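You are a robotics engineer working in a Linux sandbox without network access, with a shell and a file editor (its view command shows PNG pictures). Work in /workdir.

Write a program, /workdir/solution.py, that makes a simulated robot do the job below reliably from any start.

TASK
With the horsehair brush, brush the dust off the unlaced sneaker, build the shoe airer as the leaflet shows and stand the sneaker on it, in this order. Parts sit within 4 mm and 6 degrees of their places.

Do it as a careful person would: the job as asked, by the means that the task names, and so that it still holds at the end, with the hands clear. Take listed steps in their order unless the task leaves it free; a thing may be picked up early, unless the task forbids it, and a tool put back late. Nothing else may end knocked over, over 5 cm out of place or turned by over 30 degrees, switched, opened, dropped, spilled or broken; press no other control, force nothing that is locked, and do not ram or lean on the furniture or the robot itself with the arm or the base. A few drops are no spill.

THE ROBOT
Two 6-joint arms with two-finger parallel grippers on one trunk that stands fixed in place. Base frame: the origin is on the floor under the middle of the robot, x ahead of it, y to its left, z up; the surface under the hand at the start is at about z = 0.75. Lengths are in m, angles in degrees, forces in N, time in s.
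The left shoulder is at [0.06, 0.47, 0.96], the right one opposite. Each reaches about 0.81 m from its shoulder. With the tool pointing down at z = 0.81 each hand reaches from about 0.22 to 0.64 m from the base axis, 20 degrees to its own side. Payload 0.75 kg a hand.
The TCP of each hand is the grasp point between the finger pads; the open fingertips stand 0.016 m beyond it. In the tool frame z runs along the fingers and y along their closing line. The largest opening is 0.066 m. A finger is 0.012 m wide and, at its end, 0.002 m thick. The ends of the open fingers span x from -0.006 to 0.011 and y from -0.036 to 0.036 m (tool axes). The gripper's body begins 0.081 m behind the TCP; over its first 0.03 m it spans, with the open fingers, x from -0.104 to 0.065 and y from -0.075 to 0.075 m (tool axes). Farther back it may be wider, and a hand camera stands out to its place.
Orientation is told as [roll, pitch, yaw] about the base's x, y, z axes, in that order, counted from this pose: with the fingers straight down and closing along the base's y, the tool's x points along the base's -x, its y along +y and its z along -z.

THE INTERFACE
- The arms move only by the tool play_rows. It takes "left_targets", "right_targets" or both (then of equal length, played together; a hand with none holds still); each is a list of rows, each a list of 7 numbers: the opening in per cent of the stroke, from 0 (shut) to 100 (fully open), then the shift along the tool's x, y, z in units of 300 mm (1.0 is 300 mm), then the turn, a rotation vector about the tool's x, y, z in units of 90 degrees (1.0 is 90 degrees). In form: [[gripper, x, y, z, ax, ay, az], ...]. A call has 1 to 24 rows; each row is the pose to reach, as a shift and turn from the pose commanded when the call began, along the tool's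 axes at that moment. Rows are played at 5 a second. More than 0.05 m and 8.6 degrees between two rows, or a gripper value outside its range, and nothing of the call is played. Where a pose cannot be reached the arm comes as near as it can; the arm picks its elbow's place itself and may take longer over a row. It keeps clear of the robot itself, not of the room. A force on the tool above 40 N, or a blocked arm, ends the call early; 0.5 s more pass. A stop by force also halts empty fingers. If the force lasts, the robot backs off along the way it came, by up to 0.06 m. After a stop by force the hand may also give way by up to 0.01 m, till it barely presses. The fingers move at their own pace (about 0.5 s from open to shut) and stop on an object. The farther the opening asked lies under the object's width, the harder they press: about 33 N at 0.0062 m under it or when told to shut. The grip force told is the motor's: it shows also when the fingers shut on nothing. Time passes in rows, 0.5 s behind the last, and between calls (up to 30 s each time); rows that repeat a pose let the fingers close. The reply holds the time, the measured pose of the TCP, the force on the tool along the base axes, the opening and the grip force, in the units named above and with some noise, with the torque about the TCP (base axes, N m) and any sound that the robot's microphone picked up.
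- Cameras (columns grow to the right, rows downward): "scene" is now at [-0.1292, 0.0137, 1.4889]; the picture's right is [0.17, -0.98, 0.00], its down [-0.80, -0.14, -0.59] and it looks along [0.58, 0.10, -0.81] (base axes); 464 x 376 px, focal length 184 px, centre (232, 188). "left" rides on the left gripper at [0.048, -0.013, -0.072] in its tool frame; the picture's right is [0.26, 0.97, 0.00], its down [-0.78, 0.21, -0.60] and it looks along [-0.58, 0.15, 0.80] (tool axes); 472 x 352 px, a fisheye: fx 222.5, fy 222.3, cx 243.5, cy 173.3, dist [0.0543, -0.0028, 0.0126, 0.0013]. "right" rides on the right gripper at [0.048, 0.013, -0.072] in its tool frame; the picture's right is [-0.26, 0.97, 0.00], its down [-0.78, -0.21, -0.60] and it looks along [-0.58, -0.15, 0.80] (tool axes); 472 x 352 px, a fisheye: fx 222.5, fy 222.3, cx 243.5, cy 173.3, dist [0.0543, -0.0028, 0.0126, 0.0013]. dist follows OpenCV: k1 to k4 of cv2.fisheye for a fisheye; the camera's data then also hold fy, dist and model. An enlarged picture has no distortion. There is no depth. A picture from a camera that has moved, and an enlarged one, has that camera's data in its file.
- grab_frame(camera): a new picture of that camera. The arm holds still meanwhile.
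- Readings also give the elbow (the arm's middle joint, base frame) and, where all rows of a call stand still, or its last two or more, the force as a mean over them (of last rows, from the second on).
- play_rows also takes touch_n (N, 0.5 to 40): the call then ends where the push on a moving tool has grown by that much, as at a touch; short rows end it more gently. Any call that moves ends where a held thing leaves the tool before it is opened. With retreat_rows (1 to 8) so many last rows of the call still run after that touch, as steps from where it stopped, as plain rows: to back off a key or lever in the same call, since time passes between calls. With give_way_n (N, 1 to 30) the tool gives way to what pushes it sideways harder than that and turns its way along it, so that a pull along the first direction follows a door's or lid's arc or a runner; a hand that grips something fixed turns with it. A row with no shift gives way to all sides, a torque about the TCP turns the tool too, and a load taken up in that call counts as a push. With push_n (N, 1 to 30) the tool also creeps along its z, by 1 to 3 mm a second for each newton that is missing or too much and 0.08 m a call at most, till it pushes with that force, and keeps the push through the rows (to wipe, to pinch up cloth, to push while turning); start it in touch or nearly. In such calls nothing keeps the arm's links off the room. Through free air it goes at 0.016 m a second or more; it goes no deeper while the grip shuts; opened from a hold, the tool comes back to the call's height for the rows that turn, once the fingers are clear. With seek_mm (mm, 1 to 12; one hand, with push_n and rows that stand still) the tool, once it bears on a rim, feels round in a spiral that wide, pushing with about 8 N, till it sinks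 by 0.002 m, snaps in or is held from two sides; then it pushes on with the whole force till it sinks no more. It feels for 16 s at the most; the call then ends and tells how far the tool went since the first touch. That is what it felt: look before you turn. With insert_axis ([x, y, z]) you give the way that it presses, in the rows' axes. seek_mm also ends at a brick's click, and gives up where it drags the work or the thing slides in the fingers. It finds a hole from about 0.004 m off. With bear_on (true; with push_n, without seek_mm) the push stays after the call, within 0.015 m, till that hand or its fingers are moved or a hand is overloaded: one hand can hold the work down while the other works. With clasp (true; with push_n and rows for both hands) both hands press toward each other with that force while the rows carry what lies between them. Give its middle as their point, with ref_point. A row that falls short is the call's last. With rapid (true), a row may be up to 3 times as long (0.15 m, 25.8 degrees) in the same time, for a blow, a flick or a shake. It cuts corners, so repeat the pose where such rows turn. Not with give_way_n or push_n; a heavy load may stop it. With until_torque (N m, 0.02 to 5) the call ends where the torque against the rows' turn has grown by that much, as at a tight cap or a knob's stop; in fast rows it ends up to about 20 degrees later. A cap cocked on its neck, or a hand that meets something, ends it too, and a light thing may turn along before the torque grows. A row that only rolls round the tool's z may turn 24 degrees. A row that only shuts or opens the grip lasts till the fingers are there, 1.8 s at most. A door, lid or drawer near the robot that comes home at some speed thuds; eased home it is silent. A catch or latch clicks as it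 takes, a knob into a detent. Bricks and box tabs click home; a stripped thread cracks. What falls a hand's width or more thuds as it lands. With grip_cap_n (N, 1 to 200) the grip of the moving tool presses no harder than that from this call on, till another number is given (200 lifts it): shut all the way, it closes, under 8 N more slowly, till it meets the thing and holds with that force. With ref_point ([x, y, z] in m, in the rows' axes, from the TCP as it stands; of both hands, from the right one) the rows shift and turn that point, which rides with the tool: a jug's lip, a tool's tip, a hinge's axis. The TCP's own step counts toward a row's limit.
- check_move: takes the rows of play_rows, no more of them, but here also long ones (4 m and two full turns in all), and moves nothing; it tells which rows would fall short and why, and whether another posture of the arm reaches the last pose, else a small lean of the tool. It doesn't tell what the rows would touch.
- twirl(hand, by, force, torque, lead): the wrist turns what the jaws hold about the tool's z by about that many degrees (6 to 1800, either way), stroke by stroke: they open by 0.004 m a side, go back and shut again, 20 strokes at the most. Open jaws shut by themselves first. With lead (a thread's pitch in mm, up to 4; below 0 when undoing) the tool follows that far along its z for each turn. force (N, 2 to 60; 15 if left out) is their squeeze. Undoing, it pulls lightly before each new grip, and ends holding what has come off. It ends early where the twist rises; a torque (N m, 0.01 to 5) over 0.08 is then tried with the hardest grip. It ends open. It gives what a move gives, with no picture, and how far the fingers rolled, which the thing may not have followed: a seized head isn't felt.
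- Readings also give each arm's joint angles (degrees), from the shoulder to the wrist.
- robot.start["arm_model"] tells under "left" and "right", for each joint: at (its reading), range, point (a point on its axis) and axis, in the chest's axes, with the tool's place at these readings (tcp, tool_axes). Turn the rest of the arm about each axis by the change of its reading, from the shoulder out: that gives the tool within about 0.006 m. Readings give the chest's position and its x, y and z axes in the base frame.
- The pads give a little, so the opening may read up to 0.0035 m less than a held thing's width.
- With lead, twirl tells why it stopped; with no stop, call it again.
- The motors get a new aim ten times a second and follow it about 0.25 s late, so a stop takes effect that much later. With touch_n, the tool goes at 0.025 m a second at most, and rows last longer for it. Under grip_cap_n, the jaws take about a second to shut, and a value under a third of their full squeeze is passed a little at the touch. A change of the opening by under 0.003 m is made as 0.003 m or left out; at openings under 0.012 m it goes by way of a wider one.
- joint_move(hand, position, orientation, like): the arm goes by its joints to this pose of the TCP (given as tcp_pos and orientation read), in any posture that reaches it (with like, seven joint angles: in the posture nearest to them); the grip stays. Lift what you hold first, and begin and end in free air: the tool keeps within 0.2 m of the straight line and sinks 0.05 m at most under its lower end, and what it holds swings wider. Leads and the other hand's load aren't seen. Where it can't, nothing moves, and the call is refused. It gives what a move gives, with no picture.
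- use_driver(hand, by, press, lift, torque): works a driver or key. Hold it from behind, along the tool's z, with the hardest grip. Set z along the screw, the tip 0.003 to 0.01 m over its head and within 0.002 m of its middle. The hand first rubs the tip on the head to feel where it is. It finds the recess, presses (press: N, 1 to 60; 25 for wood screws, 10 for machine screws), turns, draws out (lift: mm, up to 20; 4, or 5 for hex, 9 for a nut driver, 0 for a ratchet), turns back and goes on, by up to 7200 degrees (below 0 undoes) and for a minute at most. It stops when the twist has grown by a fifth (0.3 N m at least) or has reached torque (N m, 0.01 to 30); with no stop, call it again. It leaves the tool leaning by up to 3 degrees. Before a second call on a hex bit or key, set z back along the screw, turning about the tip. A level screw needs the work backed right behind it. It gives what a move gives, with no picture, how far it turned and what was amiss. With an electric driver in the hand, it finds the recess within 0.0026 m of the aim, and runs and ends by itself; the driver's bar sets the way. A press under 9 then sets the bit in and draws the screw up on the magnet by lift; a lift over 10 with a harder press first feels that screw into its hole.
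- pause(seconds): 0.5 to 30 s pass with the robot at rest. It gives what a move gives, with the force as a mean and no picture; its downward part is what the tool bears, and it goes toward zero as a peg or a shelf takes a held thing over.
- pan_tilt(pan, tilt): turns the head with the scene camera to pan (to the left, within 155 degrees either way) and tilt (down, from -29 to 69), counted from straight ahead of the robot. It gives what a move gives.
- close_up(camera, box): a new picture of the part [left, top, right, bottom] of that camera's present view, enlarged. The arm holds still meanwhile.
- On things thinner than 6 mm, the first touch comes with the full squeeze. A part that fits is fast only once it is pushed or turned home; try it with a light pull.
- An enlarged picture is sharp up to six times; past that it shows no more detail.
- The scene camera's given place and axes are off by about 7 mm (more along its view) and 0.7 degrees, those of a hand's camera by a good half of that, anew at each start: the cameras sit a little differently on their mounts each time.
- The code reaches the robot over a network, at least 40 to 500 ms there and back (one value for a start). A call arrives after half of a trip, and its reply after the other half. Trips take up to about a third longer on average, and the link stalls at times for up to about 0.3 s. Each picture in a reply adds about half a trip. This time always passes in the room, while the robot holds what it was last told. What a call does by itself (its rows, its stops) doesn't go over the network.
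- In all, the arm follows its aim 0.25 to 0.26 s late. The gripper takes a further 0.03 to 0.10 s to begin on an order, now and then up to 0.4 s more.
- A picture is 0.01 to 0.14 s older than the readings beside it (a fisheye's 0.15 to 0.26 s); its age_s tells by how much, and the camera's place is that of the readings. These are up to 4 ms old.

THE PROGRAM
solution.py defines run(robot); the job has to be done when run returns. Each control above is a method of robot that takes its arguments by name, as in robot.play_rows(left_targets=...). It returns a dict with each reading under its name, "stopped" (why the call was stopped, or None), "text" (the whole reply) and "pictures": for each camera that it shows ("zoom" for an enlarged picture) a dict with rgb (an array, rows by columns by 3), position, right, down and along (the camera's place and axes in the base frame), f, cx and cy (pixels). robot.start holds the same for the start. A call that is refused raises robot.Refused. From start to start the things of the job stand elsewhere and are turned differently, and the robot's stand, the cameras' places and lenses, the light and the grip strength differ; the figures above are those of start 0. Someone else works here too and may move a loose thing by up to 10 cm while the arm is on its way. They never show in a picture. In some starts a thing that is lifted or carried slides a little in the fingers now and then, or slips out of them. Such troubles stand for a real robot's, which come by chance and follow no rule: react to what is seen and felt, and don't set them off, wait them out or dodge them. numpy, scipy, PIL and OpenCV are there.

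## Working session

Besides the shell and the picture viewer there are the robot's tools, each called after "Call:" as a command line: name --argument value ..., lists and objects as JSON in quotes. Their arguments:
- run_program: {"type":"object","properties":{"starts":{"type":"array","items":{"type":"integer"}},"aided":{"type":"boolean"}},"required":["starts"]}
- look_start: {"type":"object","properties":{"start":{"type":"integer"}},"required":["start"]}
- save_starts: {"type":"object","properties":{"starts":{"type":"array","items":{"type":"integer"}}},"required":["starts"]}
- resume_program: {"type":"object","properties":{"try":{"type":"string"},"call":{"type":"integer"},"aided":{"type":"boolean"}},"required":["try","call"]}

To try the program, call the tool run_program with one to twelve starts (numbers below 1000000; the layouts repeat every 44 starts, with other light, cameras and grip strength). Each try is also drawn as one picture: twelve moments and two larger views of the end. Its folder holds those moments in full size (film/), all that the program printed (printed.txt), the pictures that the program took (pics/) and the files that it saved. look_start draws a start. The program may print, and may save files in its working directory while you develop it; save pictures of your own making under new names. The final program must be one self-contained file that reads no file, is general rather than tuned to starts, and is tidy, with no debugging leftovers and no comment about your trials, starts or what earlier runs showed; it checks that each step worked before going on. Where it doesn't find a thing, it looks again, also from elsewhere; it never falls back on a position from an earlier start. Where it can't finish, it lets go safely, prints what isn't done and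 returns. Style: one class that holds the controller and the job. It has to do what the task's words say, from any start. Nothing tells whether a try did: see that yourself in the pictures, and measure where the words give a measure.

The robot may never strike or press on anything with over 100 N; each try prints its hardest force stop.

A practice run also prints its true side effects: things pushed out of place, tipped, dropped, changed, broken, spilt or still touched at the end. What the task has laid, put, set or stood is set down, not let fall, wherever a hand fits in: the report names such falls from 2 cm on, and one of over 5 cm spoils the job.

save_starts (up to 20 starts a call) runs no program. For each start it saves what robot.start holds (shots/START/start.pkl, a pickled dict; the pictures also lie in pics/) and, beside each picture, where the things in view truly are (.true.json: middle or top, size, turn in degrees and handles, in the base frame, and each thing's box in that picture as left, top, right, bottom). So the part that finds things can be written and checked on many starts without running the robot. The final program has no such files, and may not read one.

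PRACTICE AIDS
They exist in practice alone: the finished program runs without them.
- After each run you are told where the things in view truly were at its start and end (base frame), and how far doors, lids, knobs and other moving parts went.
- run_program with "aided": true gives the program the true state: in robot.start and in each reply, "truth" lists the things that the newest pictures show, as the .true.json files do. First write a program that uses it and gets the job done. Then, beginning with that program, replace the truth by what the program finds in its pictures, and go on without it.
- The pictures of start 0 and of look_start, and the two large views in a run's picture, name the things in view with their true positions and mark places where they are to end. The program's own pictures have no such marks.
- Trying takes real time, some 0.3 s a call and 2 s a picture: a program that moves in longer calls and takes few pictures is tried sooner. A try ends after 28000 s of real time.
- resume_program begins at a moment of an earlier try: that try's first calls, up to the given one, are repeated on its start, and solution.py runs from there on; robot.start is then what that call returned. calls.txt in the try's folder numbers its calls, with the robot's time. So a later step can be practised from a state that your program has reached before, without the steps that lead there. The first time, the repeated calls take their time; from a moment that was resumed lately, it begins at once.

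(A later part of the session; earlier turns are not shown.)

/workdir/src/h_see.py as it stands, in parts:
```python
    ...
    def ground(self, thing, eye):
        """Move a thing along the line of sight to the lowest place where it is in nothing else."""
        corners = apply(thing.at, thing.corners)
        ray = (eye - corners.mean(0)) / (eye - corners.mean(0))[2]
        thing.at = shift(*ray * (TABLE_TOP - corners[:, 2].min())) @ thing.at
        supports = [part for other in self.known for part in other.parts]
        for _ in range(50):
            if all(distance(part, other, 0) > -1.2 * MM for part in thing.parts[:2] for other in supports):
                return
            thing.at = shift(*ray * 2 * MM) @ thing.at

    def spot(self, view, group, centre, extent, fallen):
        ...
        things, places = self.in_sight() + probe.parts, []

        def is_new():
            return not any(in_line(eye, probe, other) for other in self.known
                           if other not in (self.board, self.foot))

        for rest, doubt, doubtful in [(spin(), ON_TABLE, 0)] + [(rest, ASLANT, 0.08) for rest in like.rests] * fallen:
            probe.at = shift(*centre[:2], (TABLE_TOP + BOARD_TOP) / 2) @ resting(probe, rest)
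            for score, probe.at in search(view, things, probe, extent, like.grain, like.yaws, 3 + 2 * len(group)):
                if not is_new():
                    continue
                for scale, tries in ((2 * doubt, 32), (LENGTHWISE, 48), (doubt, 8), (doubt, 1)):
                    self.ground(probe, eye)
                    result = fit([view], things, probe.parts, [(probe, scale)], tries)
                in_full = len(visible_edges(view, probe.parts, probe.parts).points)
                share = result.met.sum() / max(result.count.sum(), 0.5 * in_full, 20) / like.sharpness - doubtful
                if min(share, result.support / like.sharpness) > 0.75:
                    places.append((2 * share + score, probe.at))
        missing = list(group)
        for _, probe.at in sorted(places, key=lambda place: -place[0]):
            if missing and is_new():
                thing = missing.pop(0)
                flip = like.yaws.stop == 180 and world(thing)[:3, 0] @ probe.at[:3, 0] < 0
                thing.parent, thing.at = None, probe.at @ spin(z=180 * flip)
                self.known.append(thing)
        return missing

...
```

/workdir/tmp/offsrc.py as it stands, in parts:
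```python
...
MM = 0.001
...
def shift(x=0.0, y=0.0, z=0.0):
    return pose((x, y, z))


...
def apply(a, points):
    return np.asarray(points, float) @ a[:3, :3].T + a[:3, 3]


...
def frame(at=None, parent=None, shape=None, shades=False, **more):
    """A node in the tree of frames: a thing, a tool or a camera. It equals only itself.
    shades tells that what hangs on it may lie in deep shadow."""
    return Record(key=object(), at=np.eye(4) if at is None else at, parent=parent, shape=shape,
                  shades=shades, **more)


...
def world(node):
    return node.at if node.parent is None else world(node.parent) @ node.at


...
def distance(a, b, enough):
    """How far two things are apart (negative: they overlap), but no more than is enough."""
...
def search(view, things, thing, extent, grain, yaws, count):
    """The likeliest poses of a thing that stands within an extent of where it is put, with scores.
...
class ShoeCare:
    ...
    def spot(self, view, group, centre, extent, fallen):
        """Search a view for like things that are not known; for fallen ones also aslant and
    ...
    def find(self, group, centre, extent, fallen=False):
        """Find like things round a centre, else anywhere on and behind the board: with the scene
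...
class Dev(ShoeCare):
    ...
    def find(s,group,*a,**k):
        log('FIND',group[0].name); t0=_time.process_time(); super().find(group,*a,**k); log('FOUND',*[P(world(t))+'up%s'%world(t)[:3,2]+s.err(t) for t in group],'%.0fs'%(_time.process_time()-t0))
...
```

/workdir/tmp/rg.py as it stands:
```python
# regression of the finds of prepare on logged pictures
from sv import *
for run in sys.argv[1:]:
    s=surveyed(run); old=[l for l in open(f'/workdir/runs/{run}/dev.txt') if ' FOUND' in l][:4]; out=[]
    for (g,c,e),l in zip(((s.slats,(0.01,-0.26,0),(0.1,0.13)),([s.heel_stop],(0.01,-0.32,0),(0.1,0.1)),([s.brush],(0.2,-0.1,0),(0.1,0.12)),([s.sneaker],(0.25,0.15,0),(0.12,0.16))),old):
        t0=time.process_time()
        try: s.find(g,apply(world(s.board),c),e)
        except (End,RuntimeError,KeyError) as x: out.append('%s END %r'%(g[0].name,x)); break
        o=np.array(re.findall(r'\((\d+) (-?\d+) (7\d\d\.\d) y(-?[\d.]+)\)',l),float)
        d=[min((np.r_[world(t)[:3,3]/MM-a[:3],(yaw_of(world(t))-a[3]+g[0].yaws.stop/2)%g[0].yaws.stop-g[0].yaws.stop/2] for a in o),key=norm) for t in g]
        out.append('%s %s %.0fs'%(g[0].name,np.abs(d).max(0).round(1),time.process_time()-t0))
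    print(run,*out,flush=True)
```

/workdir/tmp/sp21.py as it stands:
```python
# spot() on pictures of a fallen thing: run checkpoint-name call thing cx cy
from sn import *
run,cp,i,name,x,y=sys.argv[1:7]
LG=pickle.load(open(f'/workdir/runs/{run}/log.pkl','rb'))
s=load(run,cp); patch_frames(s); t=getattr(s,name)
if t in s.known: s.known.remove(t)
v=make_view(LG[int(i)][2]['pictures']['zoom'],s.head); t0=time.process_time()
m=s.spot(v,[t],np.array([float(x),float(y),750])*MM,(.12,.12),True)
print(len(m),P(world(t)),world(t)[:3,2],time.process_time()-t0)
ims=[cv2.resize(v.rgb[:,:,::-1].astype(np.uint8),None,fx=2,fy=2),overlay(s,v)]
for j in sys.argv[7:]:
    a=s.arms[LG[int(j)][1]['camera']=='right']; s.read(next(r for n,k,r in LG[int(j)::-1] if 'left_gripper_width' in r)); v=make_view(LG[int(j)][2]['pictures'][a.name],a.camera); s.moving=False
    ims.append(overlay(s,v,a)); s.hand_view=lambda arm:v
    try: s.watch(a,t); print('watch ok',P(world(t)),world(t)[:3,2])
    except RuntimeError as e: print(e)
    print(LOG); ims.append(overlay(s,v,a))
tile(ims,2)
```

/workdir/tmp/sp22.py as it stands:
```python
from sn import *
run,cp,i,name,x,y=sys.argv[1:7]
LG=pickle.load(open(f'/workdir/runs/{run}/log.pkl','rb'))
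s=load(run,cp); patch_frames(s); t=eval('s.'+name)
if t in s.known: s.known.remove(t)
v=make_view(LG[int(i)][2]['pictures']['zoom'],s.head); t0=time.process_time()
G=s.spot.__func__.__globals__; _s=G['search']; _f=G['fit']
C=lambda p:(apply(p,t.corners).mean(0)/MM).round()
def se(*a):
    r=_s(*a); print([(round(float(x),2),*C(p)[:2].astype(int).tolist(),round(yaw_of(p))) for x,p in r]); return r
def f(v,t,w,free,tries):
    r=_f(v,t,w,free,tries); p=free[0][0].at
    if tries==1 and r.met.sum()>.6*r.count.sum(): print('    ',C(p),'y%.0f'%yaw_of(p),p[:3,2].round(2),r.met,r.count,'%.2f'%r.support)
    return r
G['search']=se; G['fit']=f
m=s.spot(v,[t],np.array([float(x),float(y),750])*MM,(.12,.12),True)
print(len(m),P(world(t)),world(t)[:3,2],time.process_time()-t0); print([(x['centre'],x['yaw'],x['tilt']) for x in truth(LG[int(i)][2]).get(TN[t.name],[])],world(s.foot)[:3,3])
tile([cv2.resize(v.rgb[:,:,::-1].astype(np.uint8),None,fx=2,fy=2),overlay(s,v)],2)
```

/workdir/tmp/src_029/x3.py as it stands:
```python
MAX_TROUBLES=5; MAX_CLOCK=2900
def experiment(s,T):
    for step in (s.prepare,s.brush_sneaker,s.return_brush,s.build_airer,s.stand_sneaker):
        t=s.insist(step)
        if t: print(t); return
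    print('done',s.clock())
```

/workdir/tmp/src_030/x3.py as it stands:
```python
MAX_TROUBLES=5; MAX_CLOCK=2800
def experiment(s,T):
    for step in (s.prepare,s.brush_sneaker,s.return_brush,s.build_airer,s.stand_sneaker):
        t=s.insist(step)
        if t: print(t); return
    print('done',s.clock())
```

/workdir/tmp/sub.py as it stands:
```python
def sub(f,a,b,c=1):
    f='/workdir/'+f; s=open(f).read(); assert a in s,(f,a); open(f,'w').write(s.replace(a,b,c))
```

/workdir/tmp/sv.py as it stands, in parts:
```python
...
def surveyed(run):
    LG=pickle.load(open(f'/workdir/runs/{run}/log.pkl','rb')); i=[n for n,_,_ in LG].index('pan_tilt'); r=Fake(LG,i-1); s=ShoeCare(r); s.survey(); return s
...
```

View /workdir/tmp/a.png

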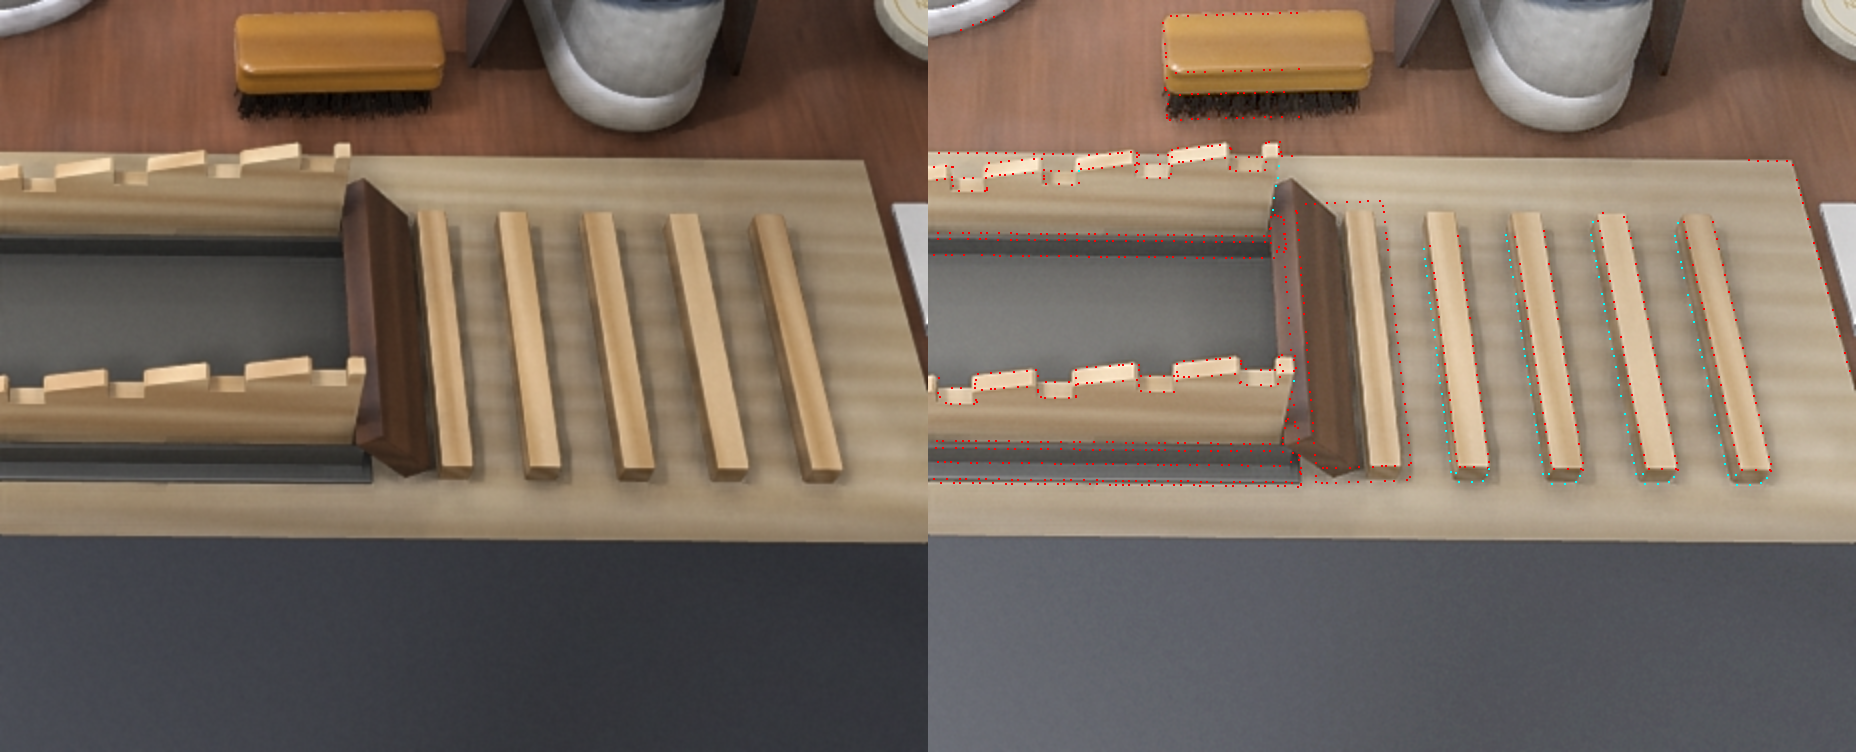

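```bash
cd /workdir && cat > /tmp/e.py <<'E'
from sub import sub
sub('src/h_see.py','''        """Move a thing along the line of sight to the lowest place where it is in nothing else."""''','''        """Move a thing along the line of sight to the lowest place where it is in nothing else, or
        would be after a nudge."""''')
sub('src/h_see.py','''            if all(distance(part, other, 0) > -1.2 * MM for part in thing.parts[:2] for other in supports):
                return
''','''            for x, y in np.array([(0, 0), (5, 0), (-5, 0), (0, 5), (0, -5)]) * MM:
                if all(distance(frame(shift(x, y) @ thing.at, None, part.shape), other, 0) > -1.2 * MM
                       for other in supports for part in thing.parts[:2]):
                    return
''')
E
PYTHONPATH=tmp python3 /tmp/e.py; ./py tmp/sp22.py 033_start50 t1 113 heel_stop 316 -130; cp tmp/a.png tmp/b.png; ./py tmp/sp22.py 033_start50 t4 229 heel_stop 316 -130;  python3 mont.py tmp/c.png 1 0.8 tmp/b.png tmp/a.png
```

```text
[(0.65, 304, -116, 0), (0.59, 322, -116, 0), (0.55, 344, -116, 0), (0.52, 370, -116, 0), (0.51, 356, -54, 88)]
     [ 293. -129.  791.] y0 [0. 0. 1.] [59.] [70.] 0.61
     [ 317. -118.  777.] y1 [0. 0. 1.] [42.] [64.] 0.47
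     [ 341. -118.  777.] y1 [0. 0. 1.] [36.] [55.] 0.45
[(0.65, 304, -116, 0), (0.59, 322, -116, 0), (0.55, 344, -116, 0), (0.52, 370, -116, 0), (0.51, 356, -54, 88)]
     [ 295. -128.  785.] y-0 [ 0.02 -0.14  0.99] [79.] [96.] 0.63
     [ 299. -126.  791.] y1 [-0.1  -0.13  0.99] [77.] [100.] 0.56
     [ 303. -125.  798.] y3 [-0.25 -0.14  0.96] [78.] [98.] 0.72
     [ 356. -127.  791.] y1 [-0.07 -0.12  0.99] [45.] [67.] 0.27
[(0.58, 311, -118, 176), (0.51, 293, -118, 176), (0.48, 339, -120, 176), (0.45, 313, -106, 4), (0.44, 357, -120, 176)]
     [ 306. -108.  788.] y-180 [0.02 0.71 0.71] [56.] [68.] 0.63
     [ 302. -109.  788.] y-180 [-0.02  0.71  0.71] [58.] [71.] 0.62
     [ 307. -109.  787.] y-180 [0.01 0.71 0.7 ] [57.] [68.] 0.63
     [ 304. -107.  795.] y3 [-0.21 -0.45  0.87] [53.] [66.] 0.62
     [ 351. -109.  784.] y180 [0.02 0.71 0.7 ] [36.] [53.] 0.33
[(0.7, 310, -118, 0), (0.6, 424, -250, 88), (0.59, 424, -200, 92), (0.57, 424, -232, 88), (0.57, 424, -182, 92)]
     [ 304. -108.  791.] y-1 [0.05 0.71 0.71] [58.] [68.] 0.73
[(0.66, 326, -104, 0), (0.59, 315, -124, 176), (0.58, 344, -104, 0), (0.58, 318, -86, 0), (0.57, 308, -104, 0)]
[(0.55, 314, -124, 0), (0.51, 323, -104, 176), (0.51, 262, -53, 92), (0.45, 262, -27, 88), (0.44, 376, -51, 88)]
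[(0.71, 326, -99, 0), (0.63, 330, -81, 0), (0.57, 325, -111, 176), (0.55, 334, -37, 0), (0.55, 330, -57, 0)]
     [279. -71. 846.] y-1 [-0.01 -1.   -0.04] [54.] [89.] 0.86
     [ 304. -124.  784.] y-180 [-0.   1.  -0.1] [60.] [83.] 0.71
0 (303 -123 776.3 y-0.6) [0.05 0.71 0.71] 20.512621923
[([0.316, -0.108, 0.776], -90.0, 39)] [0.32 0.03 0.76]
[(0.61, 306, -106, 0), (0.53, 324, -118, 0), (0.53, 244, -46, 88), (0.52, 358, -10, 88), (0.52, 346, -106, 0)]
     [ 302. -118.  777.] y-0 [0. 0. 1.] [52.] [65.] 0.68
     [ 301. -132.  777.] y0 [0. 0. 1.] [55.] [64.] 0.76
     [ 327. -118.  777.] y-0 [0. 0. 1.] [42.] [63.] 0.32
[(0.61, 306, -106, 0), (0.53, 324, -118, 0), (0.53, 244, -46, 88), (0.52, 358, -10, 88), (0.52, 346, -106, 0)]
     [ 308. -122.  790.] y2 [-0.16 -0.35  0.92] [73.] [106.] 0.29
[(0.56, 313, -108, 176), (0.53, 314, -108, 0), (0.45, 338, -108, 0), (0.43, 339, -110, 176), (0.42, 296, -108, 0)]
     [ 308. -109.  778.] y180 [0.03 0.75 0.66] [51.] [67.] 0.56
     [ 309. -106.  789.] y0 [-0.02 -0.66  0.75] [48.] [70.] 0.46
     [ 325. -106.  787.] y0 [ 0.   -0.66  0.75] [39.] [60.] 0.23
     [ 312. -109.  781.] y-179 [-0.07  0.74  0.67] [57.] [70.] 0.67
     [ 299. -104.  797.] y-2 [ 0.12 -0.66  0.74] [50.] [72.] 0.46
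[(0.6, 424, -192, 92), (0.59, 424, -250, 88), (0.58, 309, -106, 176), (0.57, 424, -222, 92), (0.56, 310, -108, 0)]
     [ 423. -191.  780.] y96 [-0.59 -0.17  0.79] [30.] [36.] 0.46
     [ 427. -250.  773.] y91 [-0.59 -0.02  0.81] [29.] [35.] 0.30
     [ 305. -105.  791.] y-179 [-0.06 -0.65  0.75] [51.] [72.] 0.49
     [ 428. -221.  773.] y89 [-0.59  0.03  0.81] [30.] [32.] 0.51
     [ 308. -109.  778.] y-0 [0.02 0.74 0.67] [54.] [68.] 0.60
[(0.57, 315, -110, 176), (0.48, 448, -229, 88), (0.46, 312, -92, 0), (0.45, 448, -247, 88), (0.44, 317, -92, 172)]
     [ 314. -108.  772.] y180 [0.01 0.89 0.45] [56.] [64.] 0.78
     [ 447. -225.  771.] y89 [ 0.78 -0.01  0.63] [30.] [34.] 0.60
     [ 447. -238.  771.] y88 [ 0.79 -0.01  0.61] [28.] [34.] 0.40
     [274. -95. 840.] y179 [0.06 0.95 0.31] [81.] [108.] 0.50
[(0.68, 318, -102, 0), (0.52, 314, -128, 0), (0.51, 264, -49, 88), (0.47, 376, -45, 88), (0.47, 321, -76, 176)]
     [272. -95. 842.] y-1 [0.07 0.94 0.33] [86.] [109.] 0.60
     [ 308. -149.  779.] y1 [-0.04  0.77  0.63] [59.] [79.] 0.36
[(0.65, 323, -99, 176), (0.55, 324, -107, 0), (0.49, 359, -103, 172), (0.45, 282, -135, 0), (0.44, 273, -51, 88)]
     [ 308. -106.  781.] y0 [ 0.01 -1.   -0.06] [57.] [72.] 0.59
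0 (301 -132 756.0 y0.3) [0. 0. 1.] 18.316894383999998
[([0.317, -0.101, 0.773], -90.0, 58)] [0.32 0.04 0.76]
```

View /workdir/tmp/c.png

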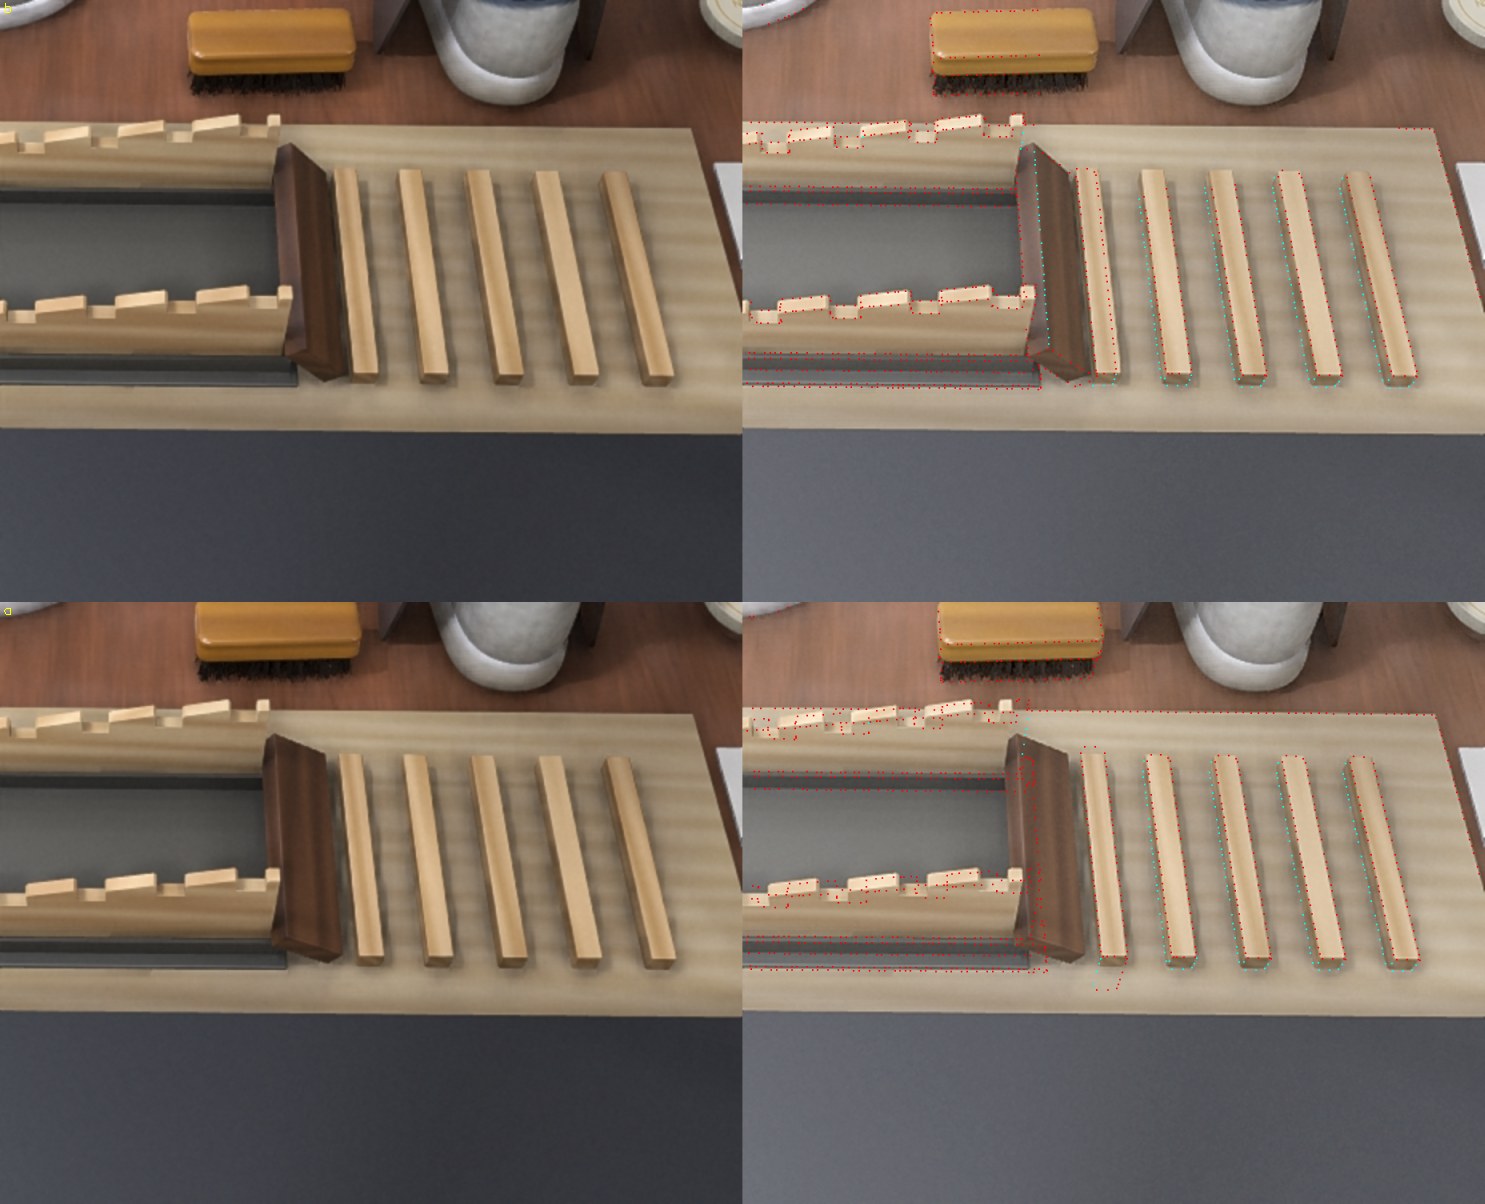

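```bash
cd /workdir && cat > /tmp/e.py <<'E'
from sub import sub
sub('src/h_see.py',"for score, probe.at in search(","for _, probe.at in search(")
sub('src/h_see.py',"""                    places.append((2 * share + score, probe.at))
""","""                    score = search(view, things, probe, (0, 0), like.grain, [0], 1)[0][0]
                    places.append((share + score, probe.at))
""")
sub('tmp/sp22.py',"r=_s(*a); print(","r=_s(*a); print('        ' if len(r)==1 else '',")
E
PYTHONPATH=tmp python3 /tmp/e.py; (./py tmp/sp22.py 033_start50 t1 113 heel_stop 316 -130 | grep -B1 '^         \|^[01] ' ;  ./py tmp/sp22.py 033_start50 t4 229 heel_stop 316 -130 | grep -B1 '^         \|^[01] ' ) & (cd /workdir; sleep 1; timeout 550 ./py tmp/rg.py 031_start20 031_start22 031_start23 030_start97 030_start61 030_start100 030_start107 2>&1 | tail -8 >tmp/o.txt); wait; cat tmp/o.txt
```

```text
     [ 303. -125.  798.] y3 [-0.25 -0.14  0.96] [78.] [98.] 0.72
         [(0.13, 303, -125, 3)]
--
     [ 304. -108.  791.] y-1 [0.05 0.71 0.71] [58.] [68.] 0.73
         [(0.64, 304, -108, -1)]
--
     [ 304. -124.  784.] y-180 [-0.   1.  -0.1] [60.] [83.] 0.71
         [(0.56, 304, -124, -180)]
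0 (303 -123 776.3 y-0.6) [0.05 0.71 0.71] 17.446869935000002
     [ 302. -118.  777.] y-0 [0. 0. 1.] [52.] [65.] 0.68
         [(0.52, 302, -118, 0)]
     [ 301. -132.  777.] y0 [0. 0. 1.] [55.] [64.] 0.76
         [(-0.03, 301, -132, 0)]
--
     [ 312. -109.  781.] y-179 [-0.07  0.74  0.67] [57.] [70.] 0.67
         [(0.53, 312, -109, -179)]
--
     [ 314. -108.  772.] y180 [0.01 0.89 0.45] [56.] [64.] 0.78
         [(0.54, 314, -108, 180)]
--
     [ 308. -106.  781.] y0 [ 0.01 -1.   -0.06] [57.] [72.] 0.59
0 (314 -127 763.1 y-0.3) [0.01 0.89 0.45] 16.563058278
031_start20 slat [2.3 0.4 0.  0.1] 3s heel stop [2.3 0.1 0.  0.1] 2s brush [1.8 0.  0.  0. ] 1s sneaker [2.2 0.2 1.  0. ] 2s
031_start22 slat [0.5 0.2 0.  0. ] 3s heel stop [0.3 0.1 0.  0. ] 2s brush [0.4 0.  0.  0. ] 1s sneaker [1.4 0.4 1.  0. ] 2s
031_start23 slat [0.5 0.2 0.  0. ] 3s heel stop [0.1 0.5 0.  0. ] 2s brush [0.3 0.1 0.  0. ] 1s sneaker [0.7 0.5 1.  0. ] 2s
030_start97 slat [0.4 0.5 0.  0. ] 3s heel stop [0.1 0.2 0.  0. ] 2s brush [0.4 0.5 0.  0. ] 1s sneaker [1.1 0.1 1.  0. ] 2s
030_start61 slat [0.5 0.3 0.  0. ] 3s heel stop [0.5 0.4 0.  0. ] 2s brush [0.3 0.3 0.  0. ] 1s sneaker [0.8 0.8 1.  0. ] 2s
030_start100 slat [1.1 0.5 0.  0. ] 3s heel stop [1.6 0.2 0.  0. ] 2s brush [1.4 0.3 0.  0. ] 1s sneaker [0.5 0.7 1.  0. ] 2s
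030_start107 slat [1.8 0.5 0.  0. ] 3s heel stop [0.8 0.1 0.  0. ] 2s brush [1.2 0.1 0.  0. ] 1s sneaker [0.  0.1 1.  0. ] 2s
```

```bash
cd /workdir && ./py tmp/sp21.py 033_start50 t1 113 heel_stop 316 -130 130 | cut -c1-700; cat > tmp/t.py <<'E'
from sv import *
for run in sys.argv[1:]:
  s=surveyed(run); G=s.spot.__func__.__globals__; _s=G.setdefault('_s0',G['search']); S=[]
  def se(*a):
    r=_s(*a)
    if len(r)==1: S.append((a[2].name[:2],round(float(r[0][0]),2)))
    return r
  G['search']=se
  for (g,c,e) in ((s.slats,(0.01,-0.26,0),(0.1,0.13)),([s.heel_stop],(0.01,-0.32,0),(0.1,0.1)),([s.brush],(0.2,-0.1,0),(0.1,0.12)),([s.sneaker],(0.25,0.15,0),(0.12,0.16))): s.find(g,apply(world(s.board),c),e)
  G['search']=_s
  print(run,*['%s%.2f'%x for x in S],flush=True)
E
(./py tmp/t.py 031_start20 031_start22 031_start23 030_start97 030_start61 030_start100 030_start107 ) & (cd /workdir; sleep 1; ./py tmp/t.py 029_start223 029_start229 029_start231 029_start237 028_start133 028_start179 028_start187 028_start193 033_start45 033_start64 > tmp/o.txt); wait; cat tmp/o.txt
```

```text
0 (303 -123 776.3 y-0.6) [0.05 0.71 0.71] 18.416373388
watch ok (310 -123 771.8 y-0.3) [0.02 0.69 0.72]
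['#0  m heel stop BAD 59/73 s0.50 (303 -123 776.3 y-0.6)  tool[0. 0. 0. 0. 0. 0.] heel stop[0. 0. 0. 0. 0. 0.] 0.2s', '#0  m heel stop OK 60/71 s0.61 (310 -123 771.8 y-0.3)  tool[-0.9  3.   0.5 -0.2 -0.  -0.2] heel stop[ 7.1 -0.2 -4.5  1.2 -2.5  0.3] 0.2s']
031_start20 sl0.80 sl0.80 sl0.83 sl0.79 sl0.75 sl0.68 sl0.83 sl0.64 sl0.93 sl0.80 he0.63 he0.63 he0.63 br0.77 br0.76 sn0.57
031_start22 sl0.79 sl0.77 sl0.87 sl0.88 sl0.74 sl0.79 sl0.77 sl0.87 sl0.88 sl0.74 sl0.87 he0.61 he0.47 he0.61 br0.69 br0.69 br0.69 sn0.48
031_start23 sl0.76 sl0.75 sl0.75 sl0.77 sl0.73 sl0.76 sl0.76 sl0.65 sl0.75 sl0.75 sl0.75 sl0.77 sl0.77 he0.63 he0.63 he0.63 br0.76 br0.76 br0.76 sn0.52
030_start97 sl0.76 sl0.76 sl0.77 sl0.89 sl0.77 sl0.74 sl0.76 sl0.89 sl0.77 sl0.77 he0.64 he0.64 br0.75 br0.75 sn0.51
030_start61 sl0.74 sl0.85 sl0.86 sl0.86 sl0.75 sl0.74 sl0.85 sl0.86 sl0.74 sl0.86 he0.58 he0.58 he0.58 br0.78 br0.78 sn0.47
030_start100 sl0.87 sl0.88 sl0.88 sl0.89 sl0.82 sl0.88 sl0.87 sl0.87 sl0.89 sl0.88 sl0.88 he0.55 br0.70 br0.70 sn0.51
030_start107 sl0.87 sl0.73 sl0.83 sl0.74 sl0.75 sl0.73 sl0.87 sl0.65 sl0.66 he0.58 br0.74 br0.74 br0.74 sn0.51
029_start223 sl0.77 sl0.77 sl0.76 sl0.78 sl0.74 sl0.77 sl0.77 sl0.77 sl0.77 sl0.74 sl0.78 sl0.76 sl0.76 he0.62 he0.62 he0.62 br0.74 br0.74 br0.74 sn0.54
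029_start229 sl0.75 sl0.77 sl0.89 sl0.75 sl0.77 sl0.75 sl0.77 sl0.89 sl0.77 he0.66 he0.66 he0.66 br0.76 br0.76 sn0.44
029_start231 sl0.87 sl0.85 sl0.89 sl0.86 sl0.82 sl0.85 sl0.89 sl0.87 sl0.75 sl0.86 sl0.86 he0.55 he0.55 br0.77 br0.77 br0.77 sn0.54
029_start237 sl0.73 sl0.86 sl0.84 sl0.84 sl0.75 sl0.73 sl0.84 sl0.86 sl0.84 sl0.73 he0.60 he0.60 he0.60 br0.78 br0.78 sn0.51
028_start133 sl0.78 sl0.87 sl0.77 sl0.86 sl0.74 sl0.78 sl0.77 sl0.87 sl0.86 sl0.78 sl0.74 he0.62 he0.62 he0.62 br0.78 br0.78 br0.78 sn0.47
028_start179 sl0.75 sl0.76 sl0.75 sl0.77 sl0.72 sl0.75 sl0.75 sl0.76 sl0.76 sl0.77 sl0.75 sl0.72 sl0.75 he0.63 he0.63 he0.63 br0.75 br0.75 br0.76 sn0.53
028_start187 sl0.84 sl0.86 sl0.87 sl0.89 sl0.82 sl0.84 sl0.84 sl0.86 sl0.86 sl0.89 sl0.87 sl0.87 he0.53 he0.54 br0.77 br0.77 br0.77 sn0.49
028_start193 sl0.73 sl0.78 sl0.85 sl0.86 sl0.73 sl0.76 sl0.66 sl0.67 sl0.66 sl0.74 sl0.61 he0.57 he0.57 he0.57 br0.79 br0.79 br0.79 sn0.51
033_start45 sl0.76 sl0.77 sl0.87 sl0.88 sl0.73 sl0.76 sl0.77 sl0.76 sl0.87 sl0.88 sl0.87 he0.62 he0.62 br0.77 br0.77 sn0.45
033_start64 sl0.68 sl0.78 sl0.82 sl0.74 sl0.76 sl0.82 sl0.80 sl0.80 sl0.93 sl0.78 he0.61 he0.61 he0.61 br0.76 br0.76 sn0.51
```

View /workdir/tmp/a.png

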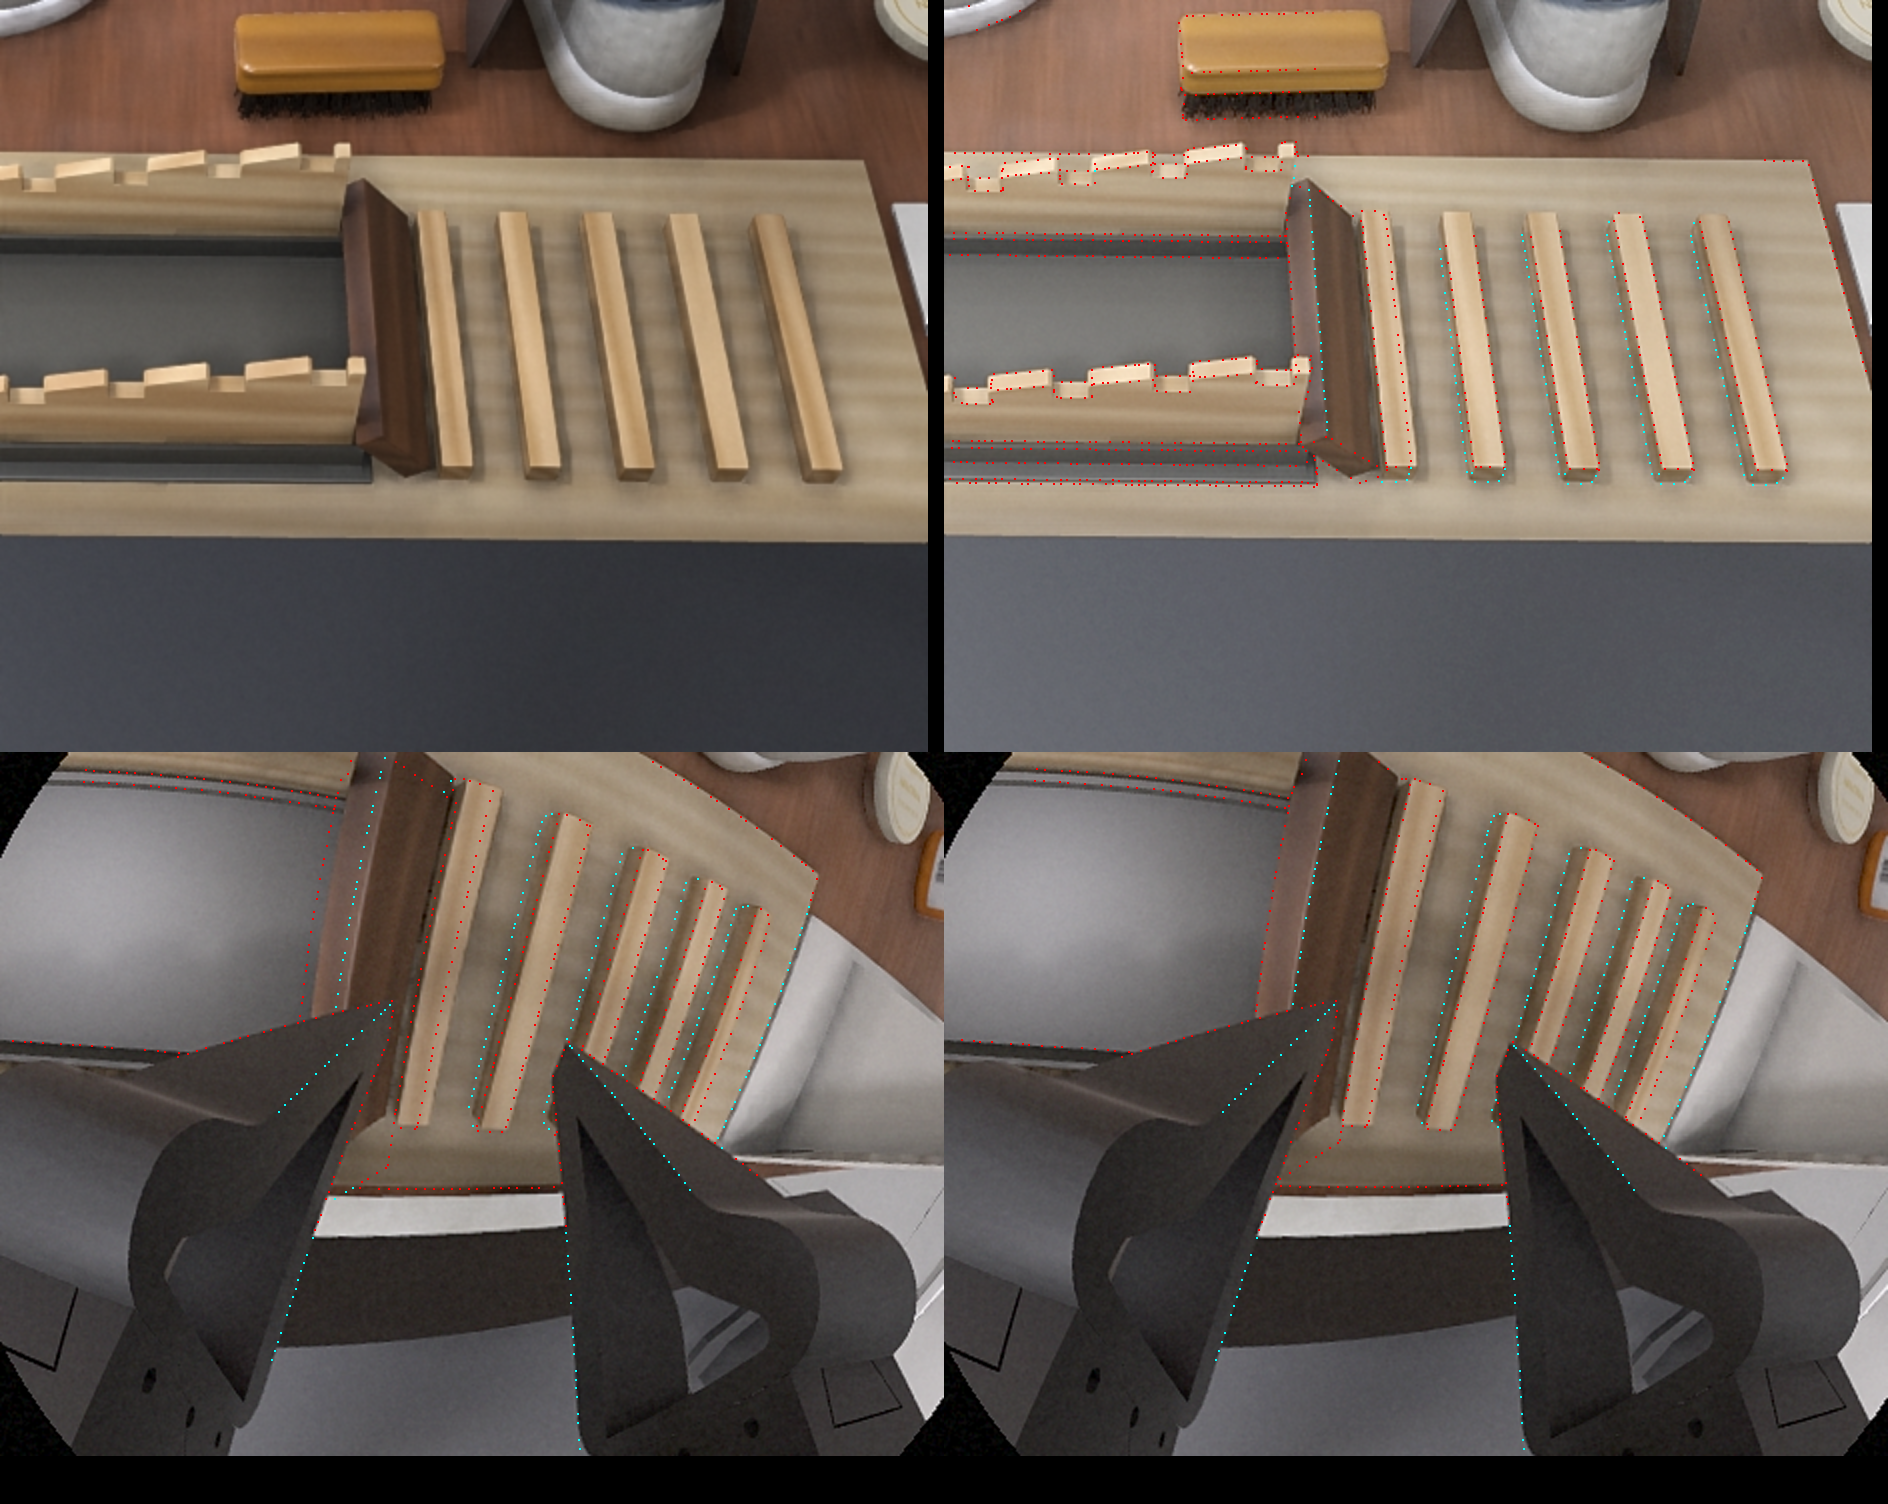

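```bash
cd /workdir; ls; wc -l src/*; cat x4.py; cat x3.py
```

```text
__pycache__
dev.py
dims.py
ev
last
ld.py
m0000_24.jpg
m0000_25.jpg
m0000_41.jpg
m0000_42.jpg
m0000_43.jpg
m0000_97.jpg
mk.sh
mock.py
mocks.sh
mont.py
off.py
old
pho.py
pics
py
replay.py
runs
shots
sn.py
solution.py
src
start0
tmp
unwrap.py
wrap.py
x1.py
x2.py
x3.py
x4.py
  130 src/a_head.py
   86 src/b_shapes.py
   93 src/c_parts.py
  248 src/d_fit.py
  208 src/e_arm.py
  188 src/f_kinds.py
  151 src/g_control.py
  202 src/h_see.py
  277 src/i_handle.py
  122 src/j_brush.py
  139 src/k_job.py
    4 src/z_run.py
 1848 total
MAX_TROUBLES=14; MAX_CLOCK=760
def drop(s,thing,arms,place,tilt,grasps=None):
    arm=next((a for a in s.arms if a.held is thing),None) or s.bring(thing,[],arms,grasps).arm
    if place is not None:
        for yaw in (0,15,-15,30,-30,180,165,195,60,-60):
            at=shift(*apply(world(s.board),place))@spin(z=yaw)@pose(axes=world(thing)[:3,:3])@tilt
            t=s.tool_for(arm,at)
            if joints_for(arm,t) is not None and s.route(arm,t): s.travel(arm,t); break
        else: log('NO DROP POSE')
    log('DROP',thing.name,P(world(thing))); s.grip(arm,min(STROKE,arm.grasp.gape+.01),4); s.lift(arm,.03); s.grip(arm,0)
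    raise RuntimeError('dropped')
def faulty(s,name,args,step):
    done=[]
    def f():
        if not done: done.append(1); drop(s,*args())
        step()
    f.__name__=name; return f
def experiment(s,T):
    L,R=s.arms; k={(265,-15):20}.get(0); f=T['airer foot'][0]['centre']; k=min(FEET,key=lambda k:norm(np.array(FEET[k])-f[:2]))
    def take(): s.bring(s.brush,[],[R],BRUSHING_GRASPS); s.rest_brush()
    def sides():
        for k in (1,0): s.install([s.sides[k]],s.slot(k))
    near=lambda: min([t for t in s.slats if t.parent is not s.foot],key=lambda t:norm(world(t)[:3,3]-world(s.foot)[:3,3]))
    loose=lambda k:[t for t in s.slats if not any(sits(t,s.notch(j)) for j in range(1,k))]
    steps={20:[s.build_airer,s.stand_sneaker],
     3:[faulty(s,'b1',lambda:(s.brush,[R],(0,-.02,.06),spin(x=62)),take),faulty(s,'b2',lambda:(s.brush,[R],None,None),take),
        faulty(s,'b3',lambda:(s.brush,[R],(.15,-.08,.10),spin(x=-66)),s.return_brush),s.build_airer],
     6:[sides,faulty(s,'h',lambda:(s.heel_stop,s.arms,(0,-.165,.08),spin(x=35)),lambda:s.install([s.heel_stop],s.notch(0))),
        faulty(s,'s1',lambda:(near(),s.arms,(.01,0,.10),spin(z=25)),lambda:s.install(loose(1),s.notch(1))),
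        faulty(s,'s2',lambda:(near(),s.arms,(.03,-.06,.13),spin(z=-10,y=10)),lambda:s.install(loose(2),s.notch(2))),s.build_airer],
     1:[faulty(s,'k',lambda:(s.sneaker,[L],(.02,0,.06),spin(y=-8)),lambda:s.bring(s.sneaker,s.shelves(s.sneaker),s.arms)),
        faulty(s,'d1',lambda:(s.sides[1],s.arms,(.01,.06,.07),spin(y=8)),lambda:s.install([s.sides[1]],s.slot(1))),
        faulty(s,'d0',lambda:(s.sides[0],s.arms,(-.01,.27,.06),spin(y=3)),lambda:s.install([s.sides[0]],s.slot(0))),s.build_airer]}[k]
    for step in [s.prepare]+steps:
        t=s.insist(step)
        if t: print(t); return
    print('done',s.clock())
FEET= {20: [0.265, 0.035], 3: [0.315, -0.015], 6: [0.315, 0.035], 1: [0.315, 0.085]}
MAX_TROUBLES=8; MAX_CLOCK=3100
def experiment(s,T):
    for step in (s.prepare,s.brush_sneaker,s.return_brush,s.build_airer,s.stand_sneaker):
        t=s.insist(step)
        if t: print(t); return
    print('done',s.clock())
```

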